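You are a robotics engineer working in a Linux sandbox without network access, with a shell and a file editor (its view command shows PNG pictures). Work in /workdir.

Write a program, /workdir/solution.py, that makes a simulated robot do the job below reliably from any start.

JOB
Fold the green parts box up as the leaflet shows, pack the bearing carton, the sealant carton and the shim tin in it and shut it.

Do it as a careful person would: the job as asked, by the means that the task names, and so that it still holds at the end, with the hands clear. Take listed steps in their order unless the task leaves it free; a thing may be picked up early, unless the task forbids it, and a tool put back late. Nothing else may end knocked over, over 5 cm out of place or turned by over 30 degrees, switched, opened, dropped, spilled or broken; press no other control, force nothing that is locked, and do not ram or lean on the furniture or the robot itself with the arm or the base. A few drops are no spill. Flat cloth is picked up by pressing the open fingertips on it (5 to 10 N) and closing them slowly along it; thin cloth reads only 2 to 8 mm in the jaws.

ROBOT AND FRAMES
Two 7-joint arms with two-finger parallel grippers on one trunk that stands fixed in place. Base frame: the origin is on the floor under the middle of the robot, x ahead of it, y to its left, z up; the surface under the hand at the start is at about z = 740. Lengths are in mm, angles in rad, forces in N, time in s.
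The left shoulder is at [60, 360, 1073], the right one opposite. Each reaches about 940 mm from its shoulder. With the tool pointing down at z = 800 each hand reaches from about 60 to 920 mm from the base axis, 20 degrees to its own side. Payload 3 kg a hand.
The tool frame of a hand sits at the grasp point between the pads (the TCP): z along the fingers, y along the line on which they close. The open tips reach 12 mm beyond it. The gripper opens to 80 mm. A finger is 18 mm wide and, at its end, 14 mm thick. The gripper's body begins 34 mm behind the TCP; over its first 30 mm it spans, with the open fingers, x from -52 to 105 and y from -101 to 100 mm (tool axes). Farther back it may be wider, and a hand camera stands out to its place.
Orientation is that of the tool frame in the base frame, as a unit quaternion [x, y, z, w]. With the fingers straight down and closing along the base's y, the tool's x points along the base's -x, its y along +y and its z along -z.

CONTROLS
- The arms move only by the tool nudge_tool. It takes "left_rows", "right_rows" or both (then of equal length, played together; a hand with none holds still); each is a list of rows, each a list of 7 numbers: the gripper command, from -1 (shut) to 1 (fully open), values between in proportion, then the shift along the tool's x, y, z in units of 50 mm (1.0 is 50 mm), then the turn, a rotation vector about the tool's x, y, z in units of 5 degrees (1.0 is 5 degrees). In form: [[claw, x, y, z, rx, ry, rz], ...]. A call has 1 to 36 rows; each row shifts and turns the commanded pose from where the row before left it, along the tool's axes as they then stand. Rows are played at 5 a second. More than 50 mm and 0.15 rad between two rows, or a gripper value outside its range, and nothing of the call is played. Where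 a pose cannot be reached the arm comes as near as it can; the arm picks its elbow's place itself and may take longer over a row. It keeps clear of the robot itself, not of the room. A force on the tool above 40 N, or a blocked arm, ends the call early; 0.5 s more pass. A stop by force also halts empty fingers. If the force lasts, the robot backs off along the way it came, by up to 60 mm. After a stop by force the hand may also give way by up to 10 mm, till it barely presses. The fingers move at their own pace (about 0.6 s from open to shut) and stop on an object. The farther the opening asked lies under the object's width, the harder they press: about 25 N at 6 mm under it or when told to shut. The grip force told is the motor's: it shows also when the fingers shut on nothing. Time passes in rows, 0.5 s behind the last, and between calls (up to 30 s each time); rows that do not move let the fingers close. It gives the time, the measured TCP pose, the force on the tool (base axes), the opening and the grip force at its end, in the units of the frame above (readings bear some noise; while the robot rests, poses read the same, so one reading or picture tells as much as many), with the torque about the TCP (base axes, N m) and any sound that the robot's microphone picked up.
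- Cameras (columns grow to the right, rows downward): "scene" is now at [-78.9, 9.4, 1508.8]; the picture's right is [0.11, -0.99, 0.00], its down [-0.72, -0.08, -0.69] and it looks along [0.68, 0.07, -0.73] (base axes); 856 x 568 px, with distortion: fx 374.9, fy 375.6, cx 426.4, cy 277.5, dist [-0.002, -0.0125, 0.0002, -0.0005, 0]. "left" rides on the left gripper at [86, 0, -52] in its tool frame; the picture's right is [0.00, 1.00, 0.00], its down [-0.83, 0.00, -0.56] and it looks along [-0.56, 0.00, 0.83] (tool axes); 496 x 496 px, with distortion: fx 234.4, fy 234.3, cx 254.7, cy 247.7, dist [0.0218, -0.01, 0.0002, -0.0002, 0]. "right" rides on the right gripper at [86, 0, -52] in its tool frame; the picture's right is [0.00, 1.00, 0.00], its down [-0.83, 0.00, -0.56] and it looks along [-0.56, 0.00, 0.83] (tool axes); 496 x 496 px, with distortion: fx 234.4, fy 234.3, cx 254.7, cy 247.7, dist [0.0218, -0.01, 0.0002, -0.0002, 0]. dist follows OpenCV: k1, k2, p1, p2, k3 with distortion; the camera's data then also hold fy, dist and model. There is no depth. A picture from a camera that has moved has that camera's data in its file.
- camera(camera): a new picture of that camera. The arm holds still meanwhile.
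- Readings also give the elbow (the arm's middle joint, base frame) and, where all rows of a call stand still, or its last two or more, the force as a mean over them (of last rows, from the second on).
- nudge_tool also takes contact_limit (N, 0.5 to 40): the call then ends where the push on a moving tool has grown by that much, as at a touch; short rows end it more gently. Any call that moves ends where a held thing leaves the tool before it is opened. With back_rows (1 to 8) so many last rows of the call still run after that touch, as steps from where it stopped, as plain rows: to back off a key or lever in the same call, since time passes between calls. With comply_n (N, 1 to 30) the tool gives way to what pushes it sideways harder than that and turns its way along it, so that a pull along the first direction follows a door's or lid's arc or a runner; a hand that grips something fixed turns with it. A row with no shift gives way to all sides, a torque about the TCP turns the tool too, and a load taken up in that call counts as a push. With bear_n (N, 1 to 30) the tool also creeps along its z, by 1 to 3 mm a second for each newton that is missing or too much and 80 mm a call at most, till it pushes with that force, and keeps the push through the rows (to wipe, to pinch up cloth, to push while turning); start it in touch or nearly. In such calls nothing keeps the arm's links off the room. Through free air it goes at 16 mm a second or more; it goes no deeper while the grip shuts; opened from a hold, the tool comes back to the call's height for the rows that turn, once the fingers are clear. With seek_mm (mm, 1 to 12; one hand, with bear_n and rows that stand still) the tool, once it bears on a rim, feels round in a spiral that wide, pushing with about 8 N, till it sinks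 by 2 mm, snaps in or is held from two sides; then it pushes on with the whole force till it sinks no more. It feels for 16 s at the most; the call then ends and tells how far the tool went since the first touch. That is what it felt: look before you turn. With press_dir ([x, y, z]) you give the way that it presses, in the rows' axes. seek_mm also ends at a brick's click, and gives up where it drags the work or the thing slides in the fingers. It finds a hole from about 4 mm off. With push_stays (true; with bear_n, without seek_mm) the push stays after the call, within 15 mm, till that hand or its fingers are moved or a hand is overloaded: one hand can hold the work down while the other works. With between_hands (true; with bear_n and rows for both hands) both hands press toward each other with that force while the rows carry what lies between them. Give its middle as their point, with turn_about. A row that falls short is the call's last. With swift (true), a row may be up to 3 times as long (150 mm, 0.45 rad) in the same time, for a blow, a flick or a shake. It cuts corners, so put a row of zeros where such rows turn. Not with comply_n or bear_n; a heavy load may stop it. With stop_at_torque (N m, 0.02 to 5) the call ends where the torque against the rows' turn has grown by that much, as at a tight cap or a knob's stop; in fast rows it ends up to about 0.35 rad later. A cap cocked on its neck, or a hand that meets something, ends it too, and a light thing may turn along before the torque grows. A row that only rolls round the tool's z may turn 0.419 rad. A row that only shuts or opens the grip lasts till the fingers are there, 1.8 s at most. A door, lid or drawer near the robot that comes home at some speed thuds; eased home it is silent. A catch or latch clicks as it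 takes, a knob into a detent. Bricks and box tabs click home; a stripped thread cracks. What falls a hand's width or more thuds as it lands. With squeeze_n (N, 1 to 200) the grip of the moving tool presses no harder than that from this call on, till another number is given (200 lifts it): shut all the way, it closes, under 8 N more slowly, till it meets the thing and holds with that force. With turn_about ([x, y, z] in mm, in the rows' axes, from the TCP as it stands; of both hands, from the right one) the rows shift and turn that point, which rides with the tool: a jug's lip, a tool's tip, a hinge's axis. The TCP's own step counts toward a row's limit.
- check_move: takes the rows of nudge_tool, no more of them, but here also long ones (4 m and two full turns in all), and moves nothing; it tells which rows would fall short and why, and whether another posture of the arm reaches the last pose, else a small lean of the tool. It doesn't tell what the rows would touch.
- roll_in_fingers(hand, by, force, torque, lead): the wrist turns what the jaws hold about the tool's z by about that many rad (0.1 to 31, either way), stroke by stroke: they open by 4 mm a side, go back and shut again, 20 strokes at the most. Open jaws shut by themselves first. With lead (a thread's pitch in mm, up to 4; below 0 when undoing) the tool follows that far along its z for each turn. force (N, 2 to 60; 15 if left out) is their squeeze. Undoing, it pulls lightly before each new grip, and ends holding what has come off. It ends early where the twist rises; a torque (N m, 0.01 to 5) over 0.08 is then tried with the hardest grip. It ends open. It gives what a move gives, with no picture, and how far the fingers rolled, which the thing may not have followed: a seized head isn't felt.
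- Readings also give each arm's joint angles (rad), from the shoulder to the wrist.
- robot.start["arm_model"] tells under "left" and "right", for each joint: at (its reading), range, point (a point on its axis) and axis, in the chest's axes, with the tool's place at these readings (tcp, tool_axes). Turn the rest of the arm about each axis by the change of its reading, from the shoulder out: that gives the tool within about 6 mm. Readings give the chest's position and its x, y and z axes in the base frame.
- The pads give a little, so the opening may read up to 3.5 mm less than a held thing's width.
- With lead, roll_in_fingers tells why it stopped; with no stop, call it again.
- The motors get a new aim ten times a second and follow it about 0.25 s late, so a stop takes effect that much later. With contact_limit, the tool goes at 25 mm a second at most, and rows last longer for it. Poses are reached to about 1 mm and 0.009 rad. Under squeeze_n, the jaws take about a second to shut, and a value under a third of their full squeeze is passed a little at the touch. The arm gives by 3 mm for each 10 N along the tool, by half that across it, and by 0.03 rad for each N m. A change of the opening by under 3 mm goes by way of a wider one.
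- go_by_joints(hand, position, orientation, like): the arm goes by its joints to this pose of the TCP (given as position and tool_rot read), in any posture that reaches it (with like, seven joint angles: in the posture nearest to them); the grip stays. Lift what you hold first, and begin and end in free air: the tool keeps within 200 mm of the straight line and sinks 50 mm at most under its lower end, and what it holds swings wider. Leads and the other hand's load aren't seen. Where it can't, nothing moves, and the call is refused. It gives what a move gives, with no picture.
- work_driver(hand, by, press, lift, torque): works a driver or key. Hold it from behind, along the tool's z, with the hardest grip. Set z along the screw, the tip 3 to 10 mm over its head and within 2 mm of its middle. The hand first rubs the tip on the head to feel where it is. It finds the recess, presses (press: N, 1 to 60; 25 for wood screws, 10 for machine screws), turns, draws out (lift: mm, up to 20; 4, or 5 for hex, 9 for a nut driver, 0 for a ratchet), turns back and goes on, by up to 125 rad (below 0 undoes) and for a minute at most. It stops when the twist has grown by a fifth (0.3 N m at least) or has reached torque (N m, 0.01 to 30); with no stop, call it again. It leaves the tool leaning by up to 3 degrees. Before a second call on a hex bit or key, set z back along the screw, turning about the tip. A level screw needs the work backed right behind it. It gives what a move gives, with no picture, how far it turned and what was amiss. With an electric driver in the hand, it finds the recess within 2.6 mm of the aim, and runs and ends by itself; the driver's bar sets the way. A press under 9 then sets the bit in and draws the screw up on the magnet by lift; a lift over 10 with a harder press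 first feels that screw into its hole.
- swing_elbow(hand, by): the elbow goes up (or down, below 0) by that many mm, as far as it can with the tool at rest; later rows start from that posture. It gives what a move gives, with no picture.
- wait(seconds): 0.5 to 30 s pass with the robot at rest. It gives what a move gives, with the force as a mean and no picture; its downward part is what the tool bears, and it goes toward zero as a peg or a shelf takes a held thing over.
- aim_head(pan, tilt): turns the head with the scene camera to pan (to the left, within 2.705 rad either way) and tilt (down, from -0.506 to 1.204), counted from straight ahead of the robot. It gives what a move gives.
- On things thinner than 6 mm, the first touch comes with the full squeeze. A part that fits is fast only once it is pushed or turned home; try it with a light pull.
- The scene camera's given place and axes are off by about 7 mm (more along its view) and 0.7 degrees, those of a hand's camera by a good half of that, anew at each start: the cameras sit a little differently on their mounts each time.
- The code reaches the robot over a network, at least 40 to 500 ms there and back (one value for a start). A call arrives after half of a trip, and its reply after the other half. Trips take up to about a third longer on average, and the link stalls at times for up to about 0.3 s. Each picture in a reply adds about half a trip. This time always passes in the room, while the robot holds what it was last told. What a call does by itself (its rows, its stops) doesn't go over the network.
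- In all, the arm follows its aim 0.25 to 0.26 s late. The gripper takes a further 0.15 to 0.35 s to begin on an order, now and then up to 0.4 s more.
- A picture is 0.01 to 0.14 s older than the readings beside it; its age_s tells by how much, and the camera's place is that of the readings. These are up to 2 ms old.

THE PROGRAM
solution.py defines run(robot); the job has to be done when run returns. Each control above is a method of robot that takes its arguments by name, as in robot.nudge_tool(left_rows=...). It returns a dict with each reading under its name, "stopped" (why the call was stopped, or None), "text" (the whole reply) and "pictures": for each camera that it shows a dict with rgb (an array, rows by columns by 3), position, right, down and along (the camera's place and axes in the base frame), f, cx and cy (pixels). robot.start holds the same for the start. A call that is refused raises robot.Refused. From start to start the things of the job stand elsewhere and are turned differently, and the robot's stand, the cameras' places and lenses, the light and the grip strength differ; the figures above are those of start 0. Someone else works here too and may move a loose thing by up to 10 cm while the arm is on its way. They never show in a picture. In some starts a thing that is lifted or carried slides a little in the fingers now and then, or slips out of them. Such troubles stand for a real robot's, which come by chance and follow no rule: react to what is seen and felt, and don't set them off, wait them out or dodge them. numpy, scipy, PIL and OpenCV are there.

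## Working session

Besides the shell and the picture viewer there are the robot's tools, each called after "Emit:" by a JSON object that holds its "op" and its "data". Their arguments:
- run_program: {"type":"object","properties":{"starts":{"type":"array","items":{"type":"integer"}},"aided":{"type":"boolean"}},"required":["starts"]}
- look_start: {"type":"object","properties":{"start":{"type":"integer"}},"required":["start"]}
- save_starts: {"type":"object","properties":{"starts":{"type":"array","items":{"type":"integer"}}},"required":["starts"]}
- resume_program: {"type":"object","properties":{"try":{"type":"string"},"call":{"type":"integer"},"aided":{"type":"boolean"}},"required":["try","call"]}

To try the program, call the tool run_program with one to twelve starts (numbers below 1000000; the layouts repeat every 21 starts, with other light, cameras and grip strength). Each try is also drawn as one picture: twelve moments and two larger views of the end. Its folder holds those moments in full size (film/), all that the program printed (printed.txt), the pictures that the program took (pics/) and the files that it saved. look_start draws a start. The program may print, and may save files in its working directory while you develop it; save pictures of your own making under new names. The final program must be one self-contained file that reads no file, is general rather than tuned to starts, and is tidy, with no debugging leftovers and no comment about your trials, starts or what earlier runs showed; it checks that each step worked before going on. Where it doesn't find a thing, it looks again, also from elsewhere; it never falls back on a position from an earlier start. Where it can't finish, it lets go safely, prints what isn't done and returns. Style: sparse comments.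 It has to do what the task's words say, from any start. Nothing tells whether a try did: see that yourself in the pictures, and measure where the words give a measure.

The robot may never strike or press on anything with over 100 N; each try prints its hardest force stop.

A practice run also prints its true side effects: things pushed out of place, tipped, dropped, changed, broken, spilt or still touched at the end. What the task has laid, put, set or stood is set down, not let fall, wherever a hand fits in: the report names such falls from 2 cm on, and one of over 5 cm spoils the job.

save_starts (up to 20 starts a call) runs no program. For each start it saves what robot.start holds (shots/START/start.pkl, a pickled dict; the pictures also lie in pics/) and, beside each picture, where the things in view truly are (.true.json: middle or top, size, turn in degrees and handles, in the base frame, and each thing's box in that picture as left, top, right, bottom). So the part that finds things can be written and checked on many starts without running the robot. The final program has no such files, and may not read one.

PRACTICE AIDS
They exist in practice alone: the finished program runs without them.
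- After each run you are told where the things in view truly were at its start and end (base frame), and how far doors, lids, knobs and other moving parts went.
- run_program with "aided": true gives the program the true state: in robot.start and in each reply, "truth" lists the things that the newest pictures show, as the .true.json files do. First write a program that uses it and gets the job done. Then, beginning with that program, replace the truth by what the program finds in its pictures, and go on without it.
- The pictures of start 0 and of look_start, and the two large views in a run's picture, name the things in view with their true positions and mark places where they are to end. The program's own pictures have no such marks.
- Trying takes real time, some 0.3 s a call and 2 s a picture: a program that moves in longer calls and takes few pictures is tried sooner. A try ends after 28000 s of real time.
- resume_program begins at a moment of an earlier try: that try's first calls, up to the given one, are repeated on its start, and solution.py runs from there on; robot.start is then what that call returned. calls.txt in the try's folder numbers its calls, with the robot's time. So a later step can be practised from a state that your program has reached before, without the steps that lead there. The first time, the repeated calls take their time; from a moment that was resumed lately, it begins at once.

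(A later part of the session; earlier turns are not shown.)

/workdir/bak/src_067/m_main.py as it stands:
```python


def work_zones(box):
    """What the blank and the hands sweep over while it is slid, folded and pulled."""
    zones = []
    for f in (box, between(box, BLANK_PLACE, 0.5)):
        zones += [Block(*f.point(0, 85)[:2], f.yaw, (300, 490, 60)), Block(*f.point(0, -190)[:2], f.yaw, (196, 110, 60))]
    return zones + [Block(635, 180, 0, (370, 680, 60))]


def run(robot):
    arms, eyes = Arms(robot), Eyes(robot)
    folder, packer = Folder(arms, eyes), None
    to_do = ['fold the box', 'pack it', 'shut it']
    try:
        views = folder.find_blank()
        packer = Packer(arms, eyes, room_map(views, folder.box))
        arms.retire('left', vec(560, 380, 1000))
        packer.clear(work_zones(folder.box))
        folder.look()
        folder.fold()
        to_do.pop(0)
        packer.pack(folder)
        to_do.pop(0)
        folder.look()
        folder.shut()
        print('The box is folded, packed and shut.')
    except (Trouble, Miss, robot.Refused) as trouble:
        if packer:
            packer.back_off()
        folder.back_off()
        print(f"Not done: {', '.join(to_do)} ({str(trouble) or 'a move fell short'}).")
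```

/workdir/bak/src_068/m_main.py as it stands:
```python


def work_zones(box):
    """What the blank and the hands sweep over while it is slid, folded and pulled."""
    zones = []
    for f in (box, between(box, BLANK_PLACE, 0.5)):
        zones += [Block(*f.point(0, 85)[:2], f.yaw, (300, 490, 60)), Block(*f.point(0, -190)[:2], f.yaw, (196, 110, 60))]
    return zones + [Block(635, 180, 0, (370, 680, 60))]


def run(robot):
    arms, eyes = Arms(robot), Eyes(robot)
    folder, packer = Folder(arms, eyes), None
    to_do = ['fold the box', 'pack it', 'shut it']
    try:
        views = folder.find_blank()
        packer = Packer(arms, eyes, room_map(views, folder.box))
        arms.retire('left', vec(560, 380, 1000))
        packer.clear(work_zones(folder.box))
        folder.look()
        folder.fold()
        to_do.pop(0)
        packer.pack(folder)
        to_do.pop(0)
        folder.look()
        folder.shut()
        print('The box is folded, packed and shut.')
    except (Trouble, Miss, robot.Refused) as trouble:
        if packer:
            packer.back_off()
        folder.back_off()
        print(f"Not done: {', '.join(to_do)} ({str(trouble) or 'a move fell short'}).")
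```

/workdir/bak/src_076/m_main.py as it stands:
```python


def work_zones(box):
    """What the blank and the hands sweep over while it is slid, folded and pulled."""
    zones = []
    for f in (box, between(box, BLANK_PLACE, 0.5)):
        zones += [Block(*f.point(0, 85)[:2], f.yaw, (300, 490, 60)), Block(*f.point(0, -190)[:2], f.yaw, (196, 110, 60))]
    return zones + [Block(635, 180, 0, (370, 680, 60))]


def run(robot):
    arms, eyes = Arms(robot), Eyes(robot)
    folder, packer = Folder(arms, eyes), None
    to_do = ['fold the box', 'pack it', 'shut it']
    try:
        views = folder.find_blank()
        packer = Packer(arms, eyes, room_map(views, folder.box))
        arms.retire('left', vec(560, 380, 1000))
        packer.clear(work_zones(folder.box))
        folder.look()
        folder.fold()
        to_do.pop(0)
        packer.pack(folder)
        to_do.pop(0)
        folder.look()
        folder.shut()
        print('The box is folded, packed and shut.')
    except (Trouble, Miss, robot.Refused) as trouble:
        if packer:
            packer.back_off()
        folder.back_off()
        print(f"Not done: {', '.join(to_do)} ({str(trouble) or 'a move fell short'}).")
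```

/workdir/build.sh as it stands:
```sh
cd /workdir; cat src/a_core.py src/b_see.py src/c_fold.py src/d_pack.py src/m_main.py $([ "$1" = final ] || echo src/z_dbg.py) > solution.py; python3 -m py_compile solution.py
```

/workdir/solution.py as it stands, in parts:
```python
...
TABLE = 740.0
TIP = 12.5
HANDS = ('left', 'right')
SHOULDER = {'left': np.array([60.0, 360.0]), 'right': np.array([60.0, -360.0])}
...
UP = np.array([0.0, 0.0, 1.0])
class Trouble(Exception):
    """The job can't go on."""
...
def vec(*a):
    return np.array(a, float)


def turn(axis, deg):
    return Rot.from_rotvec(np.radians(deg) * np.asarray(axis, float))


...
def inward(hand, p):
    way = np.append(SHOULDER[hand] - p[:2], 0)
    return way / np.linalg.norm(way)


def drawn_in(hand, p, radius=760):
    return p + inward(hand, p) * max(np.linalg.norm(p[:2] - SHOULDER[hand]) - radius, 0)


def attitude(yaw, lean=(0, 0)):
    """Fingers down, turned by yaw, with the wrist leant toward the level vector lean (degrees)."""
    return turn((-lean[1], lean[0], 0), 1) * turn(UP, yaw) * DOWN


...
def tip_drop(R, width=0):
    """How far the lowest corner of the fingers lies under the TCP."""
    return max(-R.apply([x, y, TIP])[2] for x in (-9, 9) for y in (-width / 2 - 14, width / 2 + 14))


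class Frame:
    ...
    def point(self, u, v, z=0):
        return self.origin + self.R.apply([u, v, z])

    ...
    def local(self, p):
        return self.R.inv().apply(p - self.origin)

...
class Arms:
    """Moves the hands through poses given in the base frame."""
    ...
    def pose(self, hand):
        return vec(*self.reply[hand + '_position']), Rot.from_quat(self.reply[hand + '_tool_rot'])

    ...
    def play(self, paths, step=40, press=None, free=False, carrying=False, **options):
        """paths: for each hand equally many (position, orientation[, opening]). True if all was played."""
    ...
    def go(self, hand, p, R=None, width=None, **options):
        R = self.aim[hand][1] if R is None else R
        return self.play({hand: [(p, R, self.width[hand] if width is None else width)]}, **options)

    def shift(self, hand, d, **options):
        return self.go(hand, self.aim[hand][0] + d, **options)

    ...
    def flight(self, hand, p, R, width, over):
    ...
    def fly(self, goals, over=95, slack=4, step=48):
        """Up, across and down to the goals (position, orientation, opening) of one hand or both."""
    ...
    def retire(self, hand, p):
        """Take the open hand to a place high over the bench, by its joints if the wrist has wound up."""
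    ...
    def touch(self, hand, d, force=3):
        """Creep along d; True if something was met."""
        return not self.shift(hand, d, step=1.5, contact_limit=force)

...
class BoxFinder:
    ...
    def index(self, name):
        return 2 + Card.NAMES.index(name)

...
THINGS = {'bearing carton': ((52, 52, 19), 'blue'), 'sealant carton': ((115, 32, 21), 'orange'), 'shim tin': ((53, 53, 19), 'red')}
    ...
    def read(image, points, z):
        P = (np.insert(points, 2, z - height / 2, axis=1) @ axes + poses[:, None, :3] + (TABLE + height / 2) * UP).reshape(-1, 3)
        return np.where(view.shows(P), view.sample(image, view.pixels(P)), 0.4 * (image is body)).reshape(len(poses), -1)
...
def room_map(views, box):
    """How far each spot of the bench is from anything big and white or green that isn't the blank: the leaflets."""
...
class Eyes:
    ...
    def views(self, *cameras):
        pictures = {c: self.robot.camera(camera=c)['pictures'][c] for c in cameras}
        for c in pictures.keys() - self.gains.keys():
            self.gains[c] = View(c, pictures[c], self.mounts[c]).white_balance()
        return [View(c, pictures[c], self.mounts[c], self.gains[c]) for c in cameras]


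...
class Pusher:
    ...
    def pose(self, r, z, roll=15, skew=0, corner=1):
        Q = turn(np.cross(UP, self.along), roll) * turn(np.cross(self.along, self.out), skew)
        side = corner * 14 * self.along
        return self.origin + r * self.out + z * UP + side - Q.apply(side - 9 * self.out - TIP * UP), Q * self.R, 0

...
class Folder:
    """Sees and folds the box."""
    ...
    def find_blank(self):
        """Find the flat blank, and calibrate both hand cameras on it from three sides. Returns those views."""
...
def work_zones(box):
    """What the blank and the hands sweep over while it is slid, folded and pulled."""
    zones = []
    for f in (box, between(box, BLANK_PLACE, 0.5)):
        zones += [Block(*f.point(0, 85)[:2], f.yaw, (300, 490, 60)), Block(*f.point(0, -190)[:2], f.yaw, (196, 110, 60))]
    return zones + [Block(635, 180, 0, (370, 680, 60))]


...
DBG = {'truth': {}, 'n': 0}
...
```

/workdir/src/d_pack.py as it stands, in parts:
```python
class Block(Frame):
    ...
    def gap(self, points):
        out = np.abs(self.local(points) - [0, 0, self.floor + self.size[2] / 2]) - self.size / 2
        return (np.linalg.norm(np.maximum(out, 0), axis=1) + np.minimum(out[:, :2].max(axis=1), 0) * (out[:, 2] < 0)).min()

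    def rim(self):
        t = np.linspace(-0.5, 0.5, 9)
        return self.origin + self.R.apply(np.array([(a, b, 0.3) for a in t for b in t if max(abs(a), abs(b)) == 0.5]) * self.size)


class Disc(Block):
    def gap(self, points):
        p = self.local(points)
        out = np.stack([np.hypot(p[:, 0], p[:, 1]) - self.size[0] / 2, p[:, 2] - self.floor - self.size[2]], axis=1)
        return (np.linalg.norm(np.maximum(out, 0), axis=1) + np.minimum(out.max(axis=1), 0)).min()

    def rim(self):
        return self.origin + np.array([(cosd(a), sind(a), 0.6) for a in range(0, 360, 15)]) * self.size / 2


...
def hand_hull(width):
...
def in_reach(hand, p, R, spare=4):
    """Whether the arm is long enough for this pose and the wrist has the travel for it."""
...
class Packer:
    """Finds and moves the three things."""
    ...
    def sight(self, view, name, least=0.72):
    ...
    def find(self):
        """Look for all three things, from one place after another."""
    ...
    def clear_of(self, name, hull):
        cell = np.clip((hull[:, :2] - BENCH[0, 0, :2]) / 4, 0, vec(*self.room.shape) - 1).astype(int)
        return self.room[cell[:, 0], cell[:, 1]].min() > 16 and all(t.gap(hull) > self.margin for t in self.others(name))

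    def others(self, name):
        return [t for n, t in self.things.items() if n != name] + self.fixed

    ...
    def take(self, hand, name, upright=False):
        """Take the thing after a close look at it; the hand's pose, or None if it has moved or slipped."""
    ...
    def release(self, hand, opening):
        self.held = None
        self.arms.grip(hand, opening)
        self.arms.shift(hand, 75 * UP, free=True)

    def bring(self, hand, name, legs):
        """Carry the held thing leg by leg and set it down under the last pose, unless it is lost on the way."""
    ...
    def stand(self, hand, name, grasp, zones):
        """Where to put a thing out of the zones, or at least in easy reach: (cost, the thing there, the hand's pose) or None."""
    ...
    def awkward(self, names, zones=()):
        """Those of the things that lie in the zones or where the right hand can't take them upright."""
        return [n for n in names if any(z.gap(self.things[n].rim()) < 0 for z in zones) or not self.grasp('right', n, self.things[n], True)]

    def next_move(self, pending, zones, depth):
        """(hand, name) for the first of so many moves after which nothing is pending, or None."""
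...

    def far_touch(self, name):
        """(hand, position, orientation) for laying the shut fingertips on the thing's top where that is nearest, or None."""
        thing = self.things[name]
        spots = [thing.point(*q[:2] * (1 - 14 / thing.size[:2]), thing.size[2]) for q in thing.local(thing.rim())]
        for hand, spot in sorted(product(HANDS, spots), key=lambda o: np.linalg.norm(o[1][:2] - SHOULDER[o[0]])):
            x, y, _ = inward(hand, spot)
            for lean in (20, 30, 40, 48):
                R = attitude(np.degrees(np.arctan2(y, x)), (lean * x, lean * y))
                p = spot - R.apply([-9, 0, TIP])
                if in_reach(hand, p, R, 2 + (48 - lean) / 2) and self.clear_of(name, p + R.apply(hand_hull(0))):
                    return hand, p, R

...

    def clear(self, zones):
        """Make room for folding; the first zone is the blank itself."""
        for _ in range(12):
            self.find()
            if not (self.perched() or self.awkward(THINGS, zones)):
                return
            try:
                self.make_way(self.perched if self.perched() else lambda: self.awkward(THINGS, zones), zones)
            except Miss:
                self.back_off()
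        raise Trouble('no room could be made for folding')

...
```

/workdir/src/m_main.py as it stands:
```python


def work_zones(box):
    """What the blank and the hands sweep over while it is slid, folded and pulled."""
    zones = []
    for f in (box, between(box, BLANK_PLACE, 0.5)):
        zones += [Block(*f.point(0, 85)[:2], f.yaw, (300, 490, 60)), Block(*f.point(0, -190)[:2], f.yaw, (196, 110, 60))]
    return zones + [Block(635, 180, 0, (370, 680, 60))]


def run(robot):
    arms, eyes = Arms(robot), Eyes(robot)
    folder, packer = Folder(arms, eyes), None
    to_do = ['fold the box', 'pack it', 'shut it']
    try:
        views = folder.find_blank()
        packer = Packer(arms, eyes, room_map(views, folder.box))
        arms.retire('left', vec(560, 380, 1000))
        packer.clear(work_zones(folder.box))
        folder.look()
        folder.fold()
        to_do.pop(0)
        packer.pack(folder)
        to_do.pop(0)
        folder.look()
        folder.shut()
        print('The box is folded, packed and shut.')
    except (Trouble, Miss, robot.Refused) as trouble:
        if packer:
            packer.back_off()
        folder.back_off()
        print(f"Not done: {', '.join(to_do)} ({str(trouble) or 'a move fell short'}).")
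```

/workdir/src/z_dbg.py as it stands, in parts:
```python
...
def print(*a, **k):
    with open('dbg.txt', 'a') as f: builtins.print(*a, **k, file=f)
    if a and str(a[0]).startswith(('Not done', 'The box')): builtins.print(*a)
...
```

Emit:
{"op": "run_program", "data": {"starts": [81,83,87,80], "aided": true}}

```text
start 81: the program crashed; ended at 48 s after 24 calls; force stops 0; side effects: none; picture: runs/078_start81/film.png
truly, at the start (base frame, mm): green parts box middle [662.0, 396.0, 741.0], turned -1.0 degrees; bearing carton middle [882.0, -38.0, 749.0], turned 172.0 degrees; green parts box inside top [662.0, 397.0, 743.0], turned -1.0 degrees; sealant carton middle [604.0, -45.0, 750.0], turned -19.0 degrees; shim tin middle [777.0, 24.0, 749.0], turned -44.0 degrees; green parts box left front ear middle [543.0, 275.0, 741.0], turned to -0.0 degrees (shut 90.0, open 0.0); green parts box left side middle [544.0, 397.0, 741.0], turned to 0.0 degrees (shut 90.0, open 0.0); green parts box left back ear middle [546.0, 520.0, 741.0], turned to 0.0 degrees (shut 90.0, open 0.0); green parts box front wall middle [661.0, 272.0, 741.0], turned to -0.0 degrees (shut 90.0, open 0.0); green parts box wall top middle [660.0, 243.0, 741.0], turned to -0.0 degrees (shut 90.0, open 0.0); green parts box inner wall middle [660.0, 213.0, 741.0], turned to -0.0 degrees (shut 90.0, open 0.0); green parts box back wall middle [664.0, 519.0, 741.0], turned to -0.0 degrees (shut 90.0, open 0.0); selector rail middle [576.0, -475.0, 759.0], turned -90.0 degrees; selector rail middle [620.0, -475.0, 759.0], turned -90.0 degrees; green parts box left lid wing middle [558.0, 642.0, 741.0], turned to 0.0 degrees (shut 90.0, open 0.0); selector rail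 middle [664.0, -475.0, 759.0], turned -90.0 degrees
truly, at the end (base frame, mm): green parts box middle [662.0, 396.0, 741.0], turned -1.0 degrees; bearing carton middle [915.0, -21.0, 749.0], turned -166.0 degrees; green parts box inside top [662.0, 397.0, 743.0], turned -1.0 degrees; sealant carton middle [604.0, -45.0, 750.0], turned -19.0 degrees; shim tin middle [777.0, 24.0, 749.0], turned -44.0 degrees; green parts box left side middle [544.0, 397.0, 741.0], turned to 0.0 degrees (shut 90.0, open 0.0); green parts box left front ear middle [543.0, 275.0, 741.0], turned to -0.0 degrees (shut 90.0, open 0.0); green parts box left back ear middle [546.0, 520.0, 741.0], turned to 0.0 degrees (shut 90.0, open 0.0); green parts box front wall middle [661.0, 272.0, 741.0], turned to -0.0 degrees (shut 90.0, open 0.0); green parts box wall top middle [660.0, 243.0, 741.0], turned to -0.0 degrees (shut 90.0, open 0.0); green parts box back wall middle [664.0, 519.0, 741.0], turned to -0.0 degrees (shut 90.0, open 0.0); green parts box inner wall middle [660.0, 213.0, 741.0], turned to -0.0 degrees (shut 90.0, open 0.0); green parts box right side middle [781.0, 394.0, 741.0], turned to 0.0 degrees (shut 90.0, open 0.0); green parts box right front ear middle [779.0, 271.0, 741.0], turned to -0.0 degrees (shut 90.0, open 0.0); green parts box right back ear middle [782.0, 517.0, 741.0], turned to 0.0 degrees (shut 90.0, open 0.0); green parts box left lid wing middle [558.0, 642.0, 741.0], turned to 0.0 degrees (shut 90.0, open 0.0)
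truly, parts that move: green parts box left front ear turns from 90 (shut) to 0 (open) degrees: -0 at the start, -0 to -0 on the way, -0 at the end; green parts box left side turns from 90 (shut) to 0 (open) degrees: 0 at the start, 0 to 0 on the way, 0 at the end; green parts box left back ear turns from 90 (shut) to 0 (open) degrees: 0 at the start, 0 to 0 on the way, 0 at the end; green parts box front wall turns from 90 (shut) to 0 (open) degrees: -0 at the start, -0 to -0 on the way, -0 at the end; green parts box wall top turns from 90 (shut) to 0 (open) degrees: -0 at the start, -0 to -0 on the way, -0 at the end; green parts box inner wall turns from 90 (shut) to 0 (open) degrees: -0 at the start, -0 to -0 on the way, -0 at the end; green parts box back wall turns from 90 (shut) to 0 (open) degrees: -0 at the start, -0 to -0 on the way, -0 at the end; green parts box left lid wing turns from 90 (shut) to 0 (open) degrees: 0 at the start, 0 to 0 on the way, 0 at the end
start bear [882.0, -38.0, 749.0] 172.0 0 seen [887.3 -35.6] dist 883
pushed bear [915.0, -21.0, 749.0] -166.0 0 seen [919.2 -19.2] dist 920
None [False, False]
Traceback (most recent call last):
  File "solution.py", line 1661, in run
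    hand = packer.far_touch(name)[0]
           ~~~~~~~~~~~~~~~~~~~~~~^^^
TypeError: 'NoneType' object is not subscriptable

start 83: the program ran to its end; ended at 112 s after 45 calls; force stops 0; side effects: none; picture: runs/078_start83/film.png
truly, at the start (base frame, mm): green parts box middle [674.0, 250.0, 741.0], turned 27.0 degrees; bearing carton middle [595.0, 23.0, 749.0], turned 60.0 degrees; green parts box inside top [673.0, 252.0, 743.0], turned 27.0 degrees; sealant carton middle [658.0, -127.0, 750.0], turned -56.0 degrees; shim tin middle [859.0, -6.0, 749.0], turned -66.0 degrees; green parts box left back ear middle [513.0, 305.0, 741.0], turned to 0.0 degrees (shut 90.0, open 0.0); green parts box left side middle [569.0, 196.0, 741.0], turned to 0.0 degrees (shut 90.0, open 0.0); green parts box back wall middle [618.0, 360.0, 741.0], turned to -0.0 degrees (shut 90.0, open 0.0); green parts box left lid wing middle [466.0, 419.0, 741.0], turned to 0.0 degrees (shut 90.0, open 0.0); green parts box lid middle [564.0, 465.0, 741.0], turned to -0.0 degrees (shut 90.0, open 0.0); green parts box left front ear middle [625.0, 87.0, 741.0], turned to -0.0 degrees (shut 90.0, open 0.0); selector rail middle [576.0, -425.0, 759.0], turned -90.0 degrees; green parts box right back ear middle [723.0, 413.0, 741.0], turned to 0.0 degrees (shut 90.0, open 0.0); selector rail middle [620.0, -425.0, 759.0], turned -90.0 degrees; green parts box front wall middle [730.0, 141.0, 741.0], turned to -0.0 degrees (shut 90.0, open 0.0); green parts box right side middle [779.0, 304.0, 741.0], turned to 0.0 degrees (shut 90.0, open 0.0)
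truly, at the end (base frame, mm): green parts box middle [674.0, 250.0, 741.0], turned 27.0 degrees; bearing carton middle [595.0, 23.0, 749.0], turned 60.0 degrees; green parts box inside top [673.0, 252.0, 743.0], turned 27.0 degrees; sealant carton middle [658.0, -127.0, 750.0], turned -56.0 degrees; shim tin middle [895.0, 12.0, 749.0], turned -63.0 degrees; green parts box left back ear middle [513.0, 305.0, 741.0], turned to 0.0 degrees (shut 90.0, open 0.0); green parts box back wall middle [618.0, 360.0, 741.0], turned to -0.0 degrees (shut 90.0, open 0.0); green parts box left lid wing middle [466.0, 419.0, 741.0], turned to 0.0 degrees (shut 90.0, open 0.0); green parts box lid middle [564.0, 465.0, 741.0], turned to -0.0 degrees (shut 90.0, open 0.0); green parts box left side middle [569.0, 196.0, 741.0], turned to 0.0 degrees (shut 90.0, open 0.0); green parts box right back ear middle [723.0, 413.0, 741.0], turned to 0.0 degrees (shut 90.0, open 0.0); green parts box left front ear middle [625.0, 87.0, 741.0], turned to -0.0 degrees (shut 90.0, open 0.0); green parts box right lid wing middle [658.0, 517.0, 741.0], turned to 0.0 degrees (shut 90.0, open 0.0); green parts box lid flap middle [512.0, 566.0, 741.0], turned to 0.0 degrees (shut 90.0, open 0.0); green parts box inner wall middle [758.0, 88.0, 741.0], turned to -0.0 degrees (shut 90.0, open 0.0); green parts box right side middle [779.0, 304.0, 741.0], turned to 0.0 degrees (shut 90.0, open 0.0)
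truly, parts that move: green parts box left back ear turns from 90 (shut) to 0 (open) degrees: 0 at the start, 0 to 0 on the way, 0 at the end; green parts box left side turns from 90 (shut) to 0 (open) degrees: 0 at the start, 0 to 0 on the way, 0 at the end; green parts box back wall turns from 90 (shut) to 0 (open) degrees: -0 at the start, -0 to -0 on the way, -0 at the end; green parts box left lid wing turns from 90 (shut) to 0 (open) degrees: 0 at the start, 0 to 0 on the way, 0 at the end; green parts box lid turns from 90 (shut) to 0 (open) degrees: -0 at the start, -0 to -0 on the way, -0 at the end; green parts box left front ear turns from 90 (shut) to 0 (open) degrees: -0 at the start, -0 to -0 on the way, -0 at the end; green parts box right back ear turns from 90 (shut) to 0 (open) degrees: 0 at the start, 0 to 0 on the way, 0 at the end; green parts box front wall turns from 90 (shut) to 0 (open) degrees: -0 at the start, -0 to -0 on the way, -0 at the end
start shim [859.0, -6.0, 749.0] -66.0 0 seen [860.5  -7.4] dist 874
pushed shim [898.0, 11.0, 749.0] -64.0 0 seen [898.8   9.3] dist 916
('left', array([878.9,  20.3, 774.1])) [False, False]
drawn shim [896.0, 11.0, 749.0] -63.0 0 seen [896.8   9.8] dist 915
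drawn shim [895.0, 12.0, 749.0] -63.0 0 seen [897.2  10. ] dist 914

start 87: the program crashed; ended at 49 s after 24 calls; force stops 0; side effects: none; picture: runs/078_start87/film.png
truly, at the start (base frame, mm): green parts box middle [713.0, 41.0, 741.0], turned -1.0 degrees; bearing carton middle [582.0, -162.0, 749.0], turned 28.0 degrees; green parts box inside top [713.0, 43.0, 743.0], turned -1.0 degrees; sealant carton middle [629.0, -271.0, 750.0], turned 36.0 degrees; shim tin middle [930.0, -207.0, 749.0], turned -5.0 degrees; green parts box left back ear middle [597.0, 165.0, 741.0], turned to 0.0 degrees (shut 90.0, open 0.0); green parts box left lid wing middle [608.0, 287.0, 741.0], turned to 0.0 degrees (shut 90.0, open 0.0); green parts box back wall middle [715.0, 164.0, 741.0], turned to -0.0 degrees (shut 90.0, open 0.0); green parts box left side middle [595.0, 42.0, 741.0], turned to 0.0 degrees (shut 90.0, open 0.0); green parts box lid middle [716.0, 282.0, 741.0], turned to 0.0 degrees (shut 90.0, open 0.0); green parts box inner wall middle [711.0, -142.0, 741.0], turned to -0.0 degrees (shut 90.0, open 0.0); green parts box left front ear middle [594.0, -80.0, 741.0], turned to -0.0 degrees (shut 90.0, open 0.0); green parts box wall top middle [712.0, -112.0, 741.0], turned to -0.0 degrees (shut 90.0, open 0.0); green parts box right back ear middle [833.0, 162.0, 741.0], turned to 0.0 degrees (shut 90.0, open 0.0); green parts box lid flap middle [717.0, 396.0, 741.0], turned to 0.0 degrees (shut 90.0, open 0.0); green parts box right lid wing middle [824.0, 285.0, 741.0], turned to 0.0 degrees (shut 90.0, open 0.0)
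truly, at the end (base frame, mm): green parts box middle [713.0, 41.0, 741.0], turned -1.0 degrees; bearing carton middle [582.0, -162.0, 749.0], turned 28.0 degrees; green parts box inside top [713.0, 43.0, 743.0], turned -1.0 degrees; sealant carton middle [629.0, -271.0, 750.0], turned 36.0 degrees; shim tin middle [962.0, -201.0, 749.0], turned 1.0 degrees; green parts box inner wall middle [711.0, -142.0, 741.0], turned to -0.0 degrees (shut 90.0, open 0.0); green parts box left front ear middle [594.0, -80.0, 741.0], turned to -0.0 degrees (shut 90.0, open 0.0); green parts box wall top middle [712.0, -112.0, 741.0], turned to -0.0 degrees (shut 90.0, open 0.0); green parts box front wall middle [712.0, -82.0, 741.0], turned to -0.0 degrees (shut 90.0, open 0.0); green parts box left lid wing middle [608.0, 287.0, 741.0], turned to 0.0 degrees (shut 90.0, open 0.0); green parts box lid flap middle [717.0, 396.0, 741.0], turned to 0.0 degrees (shut 90.0, open 0.0); green parts box lid middle [716.0, 282.0, 741.0], turned to 0.0 degrees (shut 90.0, open 0.0); green parts box left side middle [595.0, 42.0, 741.0], turned to 0.0 degrees (shut 90.0, open 0.0); green parts box right front ear middle [830.0, -83.0, 741.0], turned to -0.0 degrees (shut 90.0, open 0.0); green parts box left back ear middle [597.0, 165.0, 741.0], turned to 0.0 degrees (shut 90.0, open 0.0); green parts box right side middle [831.0, 40.0, 741.0], turned to 0.0 degrees (shut 90.0, open 0.0)
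truly, parts that move: green parts box left back ear turns from 90 (shut) to 0 (open) degrees: 0 at the start, 0 to 0 on the way, 0 at the end; green parts box left lid wing turns from 90 (shut) to 0 (open) degrees: 0 at the start, 0 to 0 on the way, 0 at the end; green parts box back wall turns from 90 (shut) to 0 (open) degrees: -0 at the start, -0 to -0 on the way, -0 at the end; green parts box left side turns from 90 (shut) to 0 (open) degrees: 0 at the start, 0 to 0 on the way, 0 at the end; green parts box lid turns from 90 (shut) to 0 (open) degrees: 0 at the start, 0 to 0 on the way, 0 at the end; green parts box inner wall turns from 90 (shut) to 0 (open) degrees: -0 at the start, -0 to -0 on the way, -0 at the end; green parts box left front ear turns from 90 (shut) to 0 (open) degrees: -0 at the start, -0 to -0 on the way, -0 at the end; green parts box wall top turns from 90 (shut) to 0 (open) degrees: -0 at the start, -0 to -0 on the way, -0 at the end
start shim [930.0, -207.0, 749.0] -5.0 0 seen [ 933.7 -206.5] dist 883
pushed shim [962.0, -201.0, 749.0] 1.0 0 seen [ 965.5 -201.2] dist 916
None [False, False]
Traceback (most recent call last):
  File "solution.py", line 1661, in run
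    hand = packer.far_touch(name)[0]
           ~~~~~~~~~~~~~~~~~~~~~~^^^
TypeError: 'NoneType' object is not subscriptable

start 80: the program crashed; ended at 56 s after 25 calls; force stops 0; side effects: none; picture: runs/078_start80/film.png
truly, at the start (base frame, mm): green parts box middle [721.0, 313.0, 741.0], turned 0.0 degrees; bearing carton middle [710.0, -45.0, 749.0], turned -135.0 degrees; green parts box inside top [721.0, 314.0, 743.0], turned 0.0 degrees; sealant carton middle [862.0, -66.0, 750.0], turned 38.0 degrees; shim tin middle [759.0, 72.0, 749.0], turned -58.0 degrees; green parts box left side middle [603.0, 313.0, 741.0], turned to 0.0 degrees (shut 90.0, open 0.0); green parts box left back ear middle [603.0, 435.0, 741.0], turned to 0.0 degrees (shut 90.0, open 0.0); green parts box left front ear middle [602.0, 190.0, 741.0], turned to -0.0 degrees (shut 90.0, open 0.0); green parts box back wall middle [721.0, 436.0, 741.0], turned to -0.0 degrees (shut 90.0, open 0.0); green parts box left lid wing middle [614.0, 558.0, 741.0], turned to 0.0 degrees (shut 90.0, open 0.0); green parts box front wall middle [720.0, 189.0, 741.0], turned to -0.0 degrees (shut 90.0, open 0.0); selector rail middle [576.0, -425.0, 759.0], turned -90.0 degrees; selector rail middle [620.0, -425.0, 759.0], turned -90.0 degrees; green parts box wall top middle [720.0, 159.0, 741.0], turned to -0.0 degrees (shut 90.0, open 0.0); green parts box lid middle [721.0, 554.0, 741.0], turned to 0.0 degrees (shut 90.0, open 0.0); selector rail middle [664.0, -425.0, 759.0], turned -90.0 degrees
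truly, at the end (base frame, mm): green parts box middle [721.0, 313.0, 741.0], turned 0.0 degrees; bearing carton middle [710.0, -45.0, 749.0], turned -135.0 degrees; green parts box inside top [721.0, 314.0, 743.0], turned 0.0 degrees; sealant carton middle [951.0, -32.0, 750.0], turned 41.0 degrees; shim tin middle [759.0, 72.0, 749.0], turned -58.0 degrees; green parts box left back ear middle [603.0, 435.0, 741.0], turned to 0.0 degrees (shut 90.0, open 0.0); green parts box left side middle [603.0, 313.0, 741.0], turned to 0.0 degrees (shut 90.0, open 0.0); green parts box back wall middle [721.0, 436.0, 741.0], turned to -0.0 degrees (shut 90.0, open 0.0); green parts box left lid wing middle [614.0, 558.0, 741.0], turned to 0.0 degrees (shut 90.0, open 0.0); green parts box left front ear middle [602.0, 190.0, 741.0], turned to -0.0 degrees (shut 90.0, open 0.0); green parts box lid middle [721.0, 554.0, 741.0], turned to 0.0 degrees (shut 90.0, open 0.0); green parts box front wall middle [720.0, 189.0, 741.0], turned to -0.0 degrees (shut 90.0, open 0.0); selector rail middle [620.0, -425.0, 759.0], turned -90.0 degrees; selector rail middle [664.0, -425.0, 759.0], turned -90.0 degrees; selector rail middle [576.0, -425.0, 759.0], turned -90.0 degrees; green parts box wall top middle [720.0, 159.0, 741.0], turned to -0.0 degrees (shut 90.0, open 0.0)
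truly, parts that move: green parts box left side turns from 90 (shut) to 0 (open) degrees: 0 at the start, 0 to 0 on the way, 0 at the end; green parts box left back ear turns from 90 (shut) to 0 (open) degrees: 0 at the start, 0 to 0 on the way, 0 at the end; green parts box left front ear turns from 90 (shut) to 0 (open) degrees: -0 at the start, -0 to -0 on the way, -0 at the end; green parts box back wall turns from 90 (shut) to 0 (open) degrees: -0 at the start, -0 to -0 on the way, -0 at the end; green parts box left lid wing turns from 90 (shut) to 0 (open) degrees: 0 at the start, 0 to 0 on the way, 0 at the end; green parts box front wall turns from 90 (shut) to 0 (open) degrees: -0 at the start, -0 to -0 on the way, -0 at the end; green parts box wall top turns from 90 (shut) to 0 (open) degrees: -0 at the start, -0 to -0 on the way, -0 at the end; green parts box lid turns from 90 (shut) to 0 (open) degrees: 0 at the start, 0 to 0 on the way, 0 at the end
start seal [862.0, -66.0, 750.0] 38.0 0 seen [860.  -65.9] dist 854
pushed seal [951.0, -32.0, 750.0] 41.0 0 seen [949.5 -32.2] dist 949
None [False, False]
Traceback (most recent call last):
  File "solution.py", line 1661, in run
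    hand = packer.far_touch(name)[0]
           ~~~~~~~~~~~~~~~~~~~~~~^^^
TypeError: 'NoneType' object is not subscriptable
```

```bash
cd /workdir && cat runs/078_start83/dbg.txt; python3 - <<'E'
import json,numpy as np
for f in ('078_start83','077_start78','078_start87'):
  print(f)
  for l in open(f'runs/{f}/log.txt'):
    r=json.loads(l)
    for h,s in (('left',360),('right',-360)):
        p=r[h+'_position']
        if p[2]<800 and p[0]>800: print('%.1f'%r['t'],h,p,'r%.0f'%np.hypot(p[0]-60,p[1]-s),r[h+'_force'],r[h+'_joint angles'],r['stopped'],[x[:160] for x in r['text'].split('\n') if not x.startswith(('t:','left','right','chest','head','stops'))])
E
```

```text
  gains scene [0.92, 0.93, 0.91]
  gains left [0.85, 0.92, 0.96]
  gains right [1.08, 1.12, 1.11]
t12 L1 q0.98 [674.4 250.5  26.9] err [ 0.4  0.5 -0.1] 
  mounts [-1.45, 1.31, -0.49, 0.41, 0.03, -0.38] [1.03, -2.14, -5.96, 0.57, 0.4, -0.06]
078_start83
35.2 right [814.1, -28.2, 763.0] r824 [0.4, -0.9, -0.2] [0.106, 1.246, 0.335, 1.176, -1.157, 0.126, -2.344] None []
41.0 right [860.3, -7.2, 759.3] r875 [0.1, -0.1, 0.0] [0.143, 1.513, 0.539, 0.754, -0.976, 0.319, -2.717] None []
59.6 left [878.7, 19.2, 785.0] r887 [-0.1, -0.2, -0.4] [0.197, 1.485, 0.34, 0.738, -0.845, 0.145, -2.66] None []
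62.1 left [878.6, 20.2, 773.8] r886 [0.1, 1.1, 0.2] [0.204, 1.531, 0.351, 0.688, -0.831, 0.147, -2.686] stopped in row 9 (left hand): the force on the tool changed by as much as was asked; the commanded pose now lies on the row's line, as far along as the tool got ["stopped in row 9 (left hand): the force on the tool changed by as much as was asked; the commanded pose now lies on the row's line, as far along as the tool got"]
68.0 left [825.6, 43.2, 755.0] r829 [4.0, -0.2, 8.0] [0.382, 1.292, -0.18, 1.112, -0.946, -0.197, -2.11] None []
69.4 left [825.6, 43.2, 755.0] r829 [4.8, 0.0, 6.9] [0.382, 1.292, -0.178, 1.112, -0.946, -0.195, -2.11] None []
89.6 left [872.4, 22.5, 784.0] r880 [-0.4, -1.1, 0.2] [0.162, 1.452, 0.363, 0.806, -0.977, 0.122, -2.562] None []
90.4 left [877.5, 20.5, 785.3] r885 [-0.1, -0.2, 0.4] [0.164, 1.489, 0.403, 0.747, -0.949, 0.154, -2.625] None []
92.9 left [879.2, 19.3, 773.8] r887 [-0.3, -0.6, 0.8] [0.182, 1.56, 0.435, 0.653, -0.916, 0.176, -2.693] stopped in row 9 (left hand): the force on the tool changed by as much as was asked; the commanded pose now lies on the row's line, as far along as the tool got ["stopped in row 9 (left hand): the force on the tool changed by as much as was asked; the commanded pose now lies on the row's line, as far along as the tool got"]
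98.7 left [827.1, 41.1, 755.0] r831 [2.6, -0.4, 4.0] [0.335, 1.306, -0.112, 1.051, -1.136, -0.15, -1.983] None []
100.1 left [826.9, 41.2, 755.0] r831 [3.6, -1.3, 5.4] [0.337, 1.304, -0.113, 1.052, -1.136, -0.15, -1.983] None []
077_start78
78.2 right [868.8, -5.9, 783.9] r883 [-0.2, -0.1, -0.6] [0.148, 1.478, 0.541, 0.75, -0.934, 0.353, -2.744] None []
80.4 right [868.5, -6.0, 776.1] r883 [0.0, 0.8, 0.7] [0.159, 1.508, 0.543, 0.716, -0.927, 0.353, -2.756] stopped in row 8 (right hand): the force on the tool changed by as much as was asked; the commanded pose now lies on the row's line, as far along as the tool got ["stopped in row 8 (right hand): the force on the tool changed by as much as was asked; the commanded pose now lies on the row's line, as far along as the tool go"]
86.3 right [815.8, -30.0, 776.3] r825 [2.2, -0.9, 3.8] [0.122, 1.21, 0.304, 1.204, -1.119, 0.113, -2.342] None []
88.0 right [815.8, -30.0, 776.3] r825 [1.7, -0.4, 5.2] [0.122, 1.21, 0.305, 1.204, -1.119, 0.115, -2.344] None []
105.8 right [825.6, -21.8, 781.5] r837 [-0.3, 0.4, 1.0] [0.463, 1.306, -0.023, 0.78, -0.297, 0.827, 0.946] None []
107.8 right [826.1, -22.1, 759.0] r837 [0.2, 0.4, 0.0] [0.463, 1.386, -0.026, 0.689, -0.291, 0.836, 0.942] None []
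109.7 right [826.1, -22.2, 759.0] r837 [0.7, -0.7, 0.4] [0.463, 1.386, -0.026, 0.691, -0.29, 0.834, 0.942] None []
111.2 right [826.1, -22.2, 759.0] r837 [1.0, -0.2, -0.6] [0.463, 1.386, -0.026, 0.689, -0.29, 0.834, 0.942] None []
112.6 right [826.6, -22.0, 788.8] r838 [-0.3, 0.5, -0.1] [0.463, 1.292, -0.026, 0.791, -0.293, 0.829, 0.944] None []
078_start87
35.4 right [883.7, -214.5, 760.5] r836 [0.4, -0.2, -0.5] [-0.094, 1.285, 0.311, 1.108, -1.03, 0.134, -2.443] None []
39.9 right [922.0, -208.7, 761.0] r875 [0.4, 0.2, -0.7] [-0.073, 1.494, 0.475, 0.763, -0.899, 0.298, -2.726] None []
```

```bash
cd /workdir && sed -n 14,32p runs/078_start83/calls.txt; sh build.sh; cat >> solution.py <<'E'


def run(robot):
    arms, eyes = Arms(robot), Eyes(robot)
    name = 'shim tin'
    def where(tag):
        DBG['truth'] = {}; eyes.views('right'); T = DBG['truth'][name]; p = arms.pose('right')[0]
        builtins.print(tag, T['centre'], T.get('tilt'), 'dist %.0f' % np.linalg.norm(vec(*T['centre'][:2]) - SHOULDER['right']), 'tcp r%.1f z%.1f' % (np.linalg.norm(p[:2] - SHOULDER['right']), p[2]), arms.force('right'))
        return vec(*T['centre'][:2], TABLE + 19)
    for inside, force in ((7, 2), (12, 3), (20, 5)):
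        c = where('at'); home = inward('right', c); R = attitude(np.degrees(np.arctan2(home[1], home[0])), 48 * home[:2])
        p = drawn_in('right', c + (26.5 - inside) * home, 898) - R.apply([-9, 0, TIP])
        arms.fly({'right': (p + 10 * UP, R, 0)}, 50)
        builtins.print(inside, force, arms.touch('right', -16 * UP, 2)); p = arms.aim['right'][0]; where(' touch')
        arms.play({'right': [(p + max(d, 0) * home, R) for d in range(-8, 5)]}, press=-UP, bear_n=force); p = arms.aim['right'][0]; where(' 4mm')
        arms.play({'right': [(p + max(d, 0) * home, R) for d in range(-8, 11)]}, press=-UP, bear_n=force); where(' 14mm')
        arms.shift('right', 50 * UP, free=True)
E
```

```text
14 24.9 s nudge_tool
15 25.0 s camera
16 27.3 s nudge_tool
17 27.4 s camera
18 28.3 s camera
19 35.2 s nudge_tool
20 41.0 s nudge_tool
21 42.2 s nudge_tool
22 49.0 s nudge_tool
23 49.2 s camera
24 50.0 s camera
25 53.1 s nudge_tool
26 59.6 s nudge_tool
27 62.1 s nudge_tool
28 68.0 s nudge_tool
29 69.4 s nudge_tool
30 70.6 s nudge_tool
31 77.4 s nudge_tool
32 79.8 s nudge_tool
```

Emit:
{"op": "resume_program", "data": {"try": "078_start83", "call": 22, "aided": true}}

```text
start 83: the program ran to its end; ended at 95 s after 27 calls; force stops 0; side effects: none; picture: runs/079_start83/film.png
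truly, at the start (base frame, mm): green parts box middle [674.0, 250.0, 741.0], turned 27.0 degrees; bearing carton middle [595.0, 23.0, 749.0], turned 60.0 degrees; green parts box inside top [673.0, 252.0, 743.0], turned 27.0 degrees; sealant carton middle [658.0, -127.0, 750.0], turned -56.0 degrees; shim tin middle [859.0, -6.0, 749.0], turned -66.0 degrees; green parts box left back ear middle [513.0, 305.0, 741.0], turned to 0.0 degrees (shut 90.0, open 0.0); green parts box left side middle [569.0, 196.0, 741.0], turned to 0.0 degrees (shut 90.0, open 0.0); green parts box back wall middle [618.0, 360.0, 741.0], turned to -0.0 degrees (shut 90.0, open 0.0); green parts box left lid wing middle [466.0, 419.0, 741.0], turned to 0.0 degrees (shut 90.0, open 0.0); green parts box lid middle [564.0, 465.0, 741.0], turned to -0.0 degrees (shut 90.0, open 0.0); green parts box left front ear middle [625.0, 87.0, 741.0], turned to -0.0 degrees (shut 90.0, open 0.0); selector rail middle [576.0, -425.0, 759.0], turned -90.0 degrees; green parts box right back ear middle [723.0, 413.0, 741.0], turned to 0.0 degrees (shut 90.0, open 0.0); selector rail middle [620.0, -425.0, 759.0], turned -90.0 degrees; green parts box front wall middle [730.0, 141.0, 741.0], turned to -0.0 degrees (shut 90.0, open 0.0); green parts box right side middle [779.0, 304.0, 741.0], turned to 0.0 degrees (shut 90.0, open 0.0)
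truly, at the end (base frame, mm): green parts box middle [674.0, 250.0, 741.0], turned 27.0 degrees; bearing carton middle [595.0, 23.0, 749.0], turned 60.0 degrees; green parts box inside top [673.0, 252.0, 743.0], turned 27.0 degrees; sealant carton middle [658.0, -127.0, 750.0], turned -56.0 degrees; shim tin middle [891.0, 7.0, 749.0], turned -67.0 degrees; green parts box inner wall middle [758.0, 88.0, 741.0], turned to -0.0 degrees (shut 90.0, open 0.0); green parts box wall top middle [744.0, 114.0, 741.0], turned to -0.0 degrees (shut 90.0, open 0.0); green parts box front wall middle [730.0, 141.0, 741.0], turned to -0.0 degrees (shut 90.0, open 0.0); green parts box right front ear middle [835.0, 195.0, 741.0], turned to -0.0 degrees (shut 90.0, open 0.0); green parts box back wall middle [618.0, 360.0, 741.0], turned to -0.0 degrees (shut 90.0, open 0.0); green parts box left front ear middle [625.0, 87.0, 741.0], turned to -0.0 degrees (shut 90.0, open 0.0); green parts box lid middle [564.0, 465.0, 741.0], turned to -0.0 degrees (shut 90.0, open 0.0); green parts box left back ear middle [513.0, 305.0, 741.0], turned to 0.0 degrees (shut 90.0, open 0.0); green parts box left lid wing middle [466.0, 419.0, 741.0], turned to 0.0 degrees (shut 90.0, open 0.0); green parts box right back ear middle [723.0, 413.0, 741.0], turned to 0.0 degrees (shut 90.0, open 0.0); green parts box right lid wing middle [658.0, 517.0, 741.0], turned to 0.0 degrees (shut 90.0, open 0.0)
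truly, parts that move: green parts box left back ear turns from 90 (shut) to 0 (open) degrees: 0 at the start, 0 to 0 on the way, 0 at the end; green parts box left side turns from 90 (shut) to 0 (open) degrees: 0 at the start, 0 to 0 on the way, 0 at the end; green parts box back wall turns from 90 (shut) to 0 (open) degrees: -0 at the start, -0 to -0 on the way, -0 at the end; green parts box left lid wing turns from 90 (shut) to 0 (open) degrees: 0 at the start, 0 to 0 on the way, 0 at the end; green parts box lid turns from 90 (shut) to 0 (open) degrees: -0 at the start, -0 to -0 on the way, -0 at the end; green parts box left front ear turns from 90 (shut) to 0 (open) degrees: -0 at the start, -0 to -0 on the way, -0 at the end; green parts box right back ear turns from 90 (shut) to 0 (open) degrees: 0 at the start, 0 to 0 on the way, 0 at the end; green parts box front wall turns from 90 (shut) to 0 (open) degrees: -0 at the start, -0 to -0 on the way, -0 at the end
at [898.0, 11.0, 749.0] 0 dist 916 tcp r619.5 z997.8 [-0.6 -0.3 -0.4]
7 2 True
 touch [898.0, 11.0, 749.0] 0 dist 916 tcp r893.9 z773.8 [ 0.  -0.3  3.1]
 4mm [897.0, 11.0, 749.0] 0 dist 916 tcp r890.4 z773.8 [-0.2  0.9  3.4]
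 14mm [897.0, 11.0, 749.0] 0 dist 916 tcp r880.9 z769.7 [ 0.  -0.4 -0.6]
at [897.0, 11.0, 749.0] 0 dist 916 tcp r880.1 z819.7 [-0.5  0.8 -0.2]
12 3 True
 touch [897.0, 11.0, 749.0] 0 dist 916 tcp r895.1 z773.6 [0.5 0.2 2.5]
 4mm [896.0, 9.0, 749.0] 0 dist 914 tcp r893.3 z773.8 [-1.4  0.4  5.3]
 14mm [896.0, 9.0, 749.0] 0 dist 914 tcp r892.6 z773.8 [0.9 0.1 1.6]
at [896.0, 9.0, 749.0] 0 dist 914 tcp r893.4 z775.4 [-0.9  0.2 -0.2]
20 5 True
 touch [896.0, 9.0, 749.0] 0 dist 914 tcp r894.4 z773.8 [-0.3 -0.3  3.9]
 4mm [895.0, 10.0, 749.0] 0 dist 913 tcp r893.2 z773.7 [0.8 0.6 8. ]
 14mm [891.0, 8.0, 749.0] 0 dist 909 tcp r883.6 z773.7 [1.8 0.7 7. ]
```

```bash
cd /workdir && python3 - <<'E'
p='src/d_pack.py'; s=open(p).read()
old=s[s.index("    def far_touch(self, name):"):s.index("    def clear(self, zones):")]
new='''    def far_touch(self, hand, name):
        """The pose that lays the shut fingertips on the near part of the thing's top, or None."""
        thing = self.things[name]
        spots = [thing.point(*q[:2] * (1 - 14 / thing.size[:2]), thing.size[2]) for q in thing.local(thing.rim())]
        spot = min(spots, key=lambda q: np.linalg.norm(q[:2] - SHOULDER[hand]))
        x, y, _ = inward(hand, spot)
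        for lean, spare in ((20, 16), (30, 11), (40, 6), (48, 2)):
            R = attitude(np.degrees(np.arctan2(y, x)), (lean * x, lean * y))
            p = spot - R.apply([-9, 0, TIP])
            if in_reach(hand, p, R, spare) and self.clear_of(name, p + R.apply(hand_hull(0))):
                return p, R

    def draw_near(self, hand, name):
        """Drag a thing that lies too far off to be taken, by the fingertips pressed on its top."""
        arms, (p, R) = self.arms, self.far_touch(hand, name)
        arms.fly({hand: (p + 55 * UP, R, 80)})
        pose = self.sight(self.eyes.views(hand)[0], name, 0.6) and self.far_touch(hand, name)
        if not pose:
            return
        (p, R), rim = pose, self.things[name].rim()
        ways = [turn(UP, angle).apply(inward(hand, p)) for angle in (0, 25, -25, 45, -45)]
        way = max(ways, key=lambda way: min(25, *(t.gap(rim + 60 * way) for t in self.others(name))))
        arms.fly({hand: (p + 10 * UP, R, 0)}, 70)
        if arms.touch(hand, -16 * UP, 2):
            p = arms.aim[hand][0]
            arms.play({hand: [(p + max(d, 1) * way, R) for d in range(-12, 61, 3)]}, press=-UP, bear_n=6)
        self.release(hand, 0)

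    def set_aside(self, hand, name, zones):
        grasp = self.take(hand, name)
        if grasp:
            p, R = (self.stand(hand, name, grasp, zones) or [grasp])[-1]
            path = self.arms.flight(hand, p + 14 * UP, R, 0, grasp[0][2] - TABLE - TIP + 30)
            self.bring(hand, name, [path[:1], path[1:-1], path[-1:]])

    def next_drag(self, pending):
        """(hand, name) for a far thing that neither hand can take."""
        stuck = {n: t for n, t in self.things.items() if not any(self.grasp(h, n, t) for h in HANDS)}
        drags = [(np.linalg.norm(t.rim()[:, :2] - SHOULDER[h], axis=1).min(), h, n)
                 for h, (n, t) in product(HANDS, stuck.items()) if t.origin[0] > 780 and self.far_touch(h, n)]
        if not drags:
            raise Trouble(f'the {max(pending(), key=lambda n: n in stuck)} lies where it cannot be moved')
        return min(drags)[1:]

    def make_way(self, pending, zones):
        move = next(filter(None, (self.next_move(pending, zones, depth) for depth in range(1, 6))), None)
        hand, name = move or self.next_drag(pending)
        if hand == 'left':
            self.arms.retire('right', vec(520, -330, 1000))
        if move:
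            self.set_aside(hand, name, zones)
        else:
            self.draw_near(hand, name)
        if hand == 'left':
            self.arms.retire('left', vec(520, 330, 1000))

'''
s=s.replace(old,new)
open(p,'w').write(s)
E
grep -n "slack" src/d_pack.py
sh build.sh; cat >> solution.py <<'E'


def run(robot):
    arms, eyes = Arms(robot), Eyes(robot)
    folder = Folder(arms, eyes); views = folder.find_blank()
    packer = Packer(arms, eyes, room_map(views, folder.box))
    arms.retire('left', vec(560, 380, 1000))
    def show(tag):
        DBG['truth'] = {}; packer.find(); eyes.views('scene'); T = DBG['truth'][name]
        builtins.print(tag, name[:4], T['centre'], T['yaw'], T.get('tilt'), 'seen', packer.things[name].origin[:2], 'dist %.0f' % np.linalg.norm(vec(*T['centre'][:2]) - SHOULDER['right']))
    try:
        packer.find()
        name = max(THINGS, key=lambda n: packer.things[n].origin[0]); show('start')
        t = packer.things[name]; home = inward('right', t.origin); R = attitude(np.degrees(np.arctan2(home[1], home[0])), 40 * home[:2])
        near = np.linalg.norm(t.rim()[:, :2] - SHOULDER['right'], axis=1).min()
        at = lambda r: np.append(SHOULDER['right'], TABLE + 5 + tip_drop(R)) - home * (r - 15)
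        arms.fly({'right': (at(near - 8), R, 0)}); arms.go('right', at(878), step=2); arms.go('right', at(850) + 60 * UP)
        show('pushed'); zones = work_zones(folder.box)
        old = packer.draw_near
        def dn(h, n): builtins.print('draw', h); old(h, n)
        packer.draw_near = dn
        for _ in range(5):
            if packer.awkward([name]):
                packer.make_way(lambda: packer.awkward([name]), zones); show('moved')
    except (Trouble, Miss) as e:
        builtins.print('ENDED', repr(e))
E
```

```text
121:        slack = 6 if name == 'shim tin' else length / 2 - 14
123:        stances = [(0, 0, 0)] if upright else list(product((0, 10, 20, 28, 35, 40, 45, 48), (0, 5, 9), (0, slack / 2, slack)))
```

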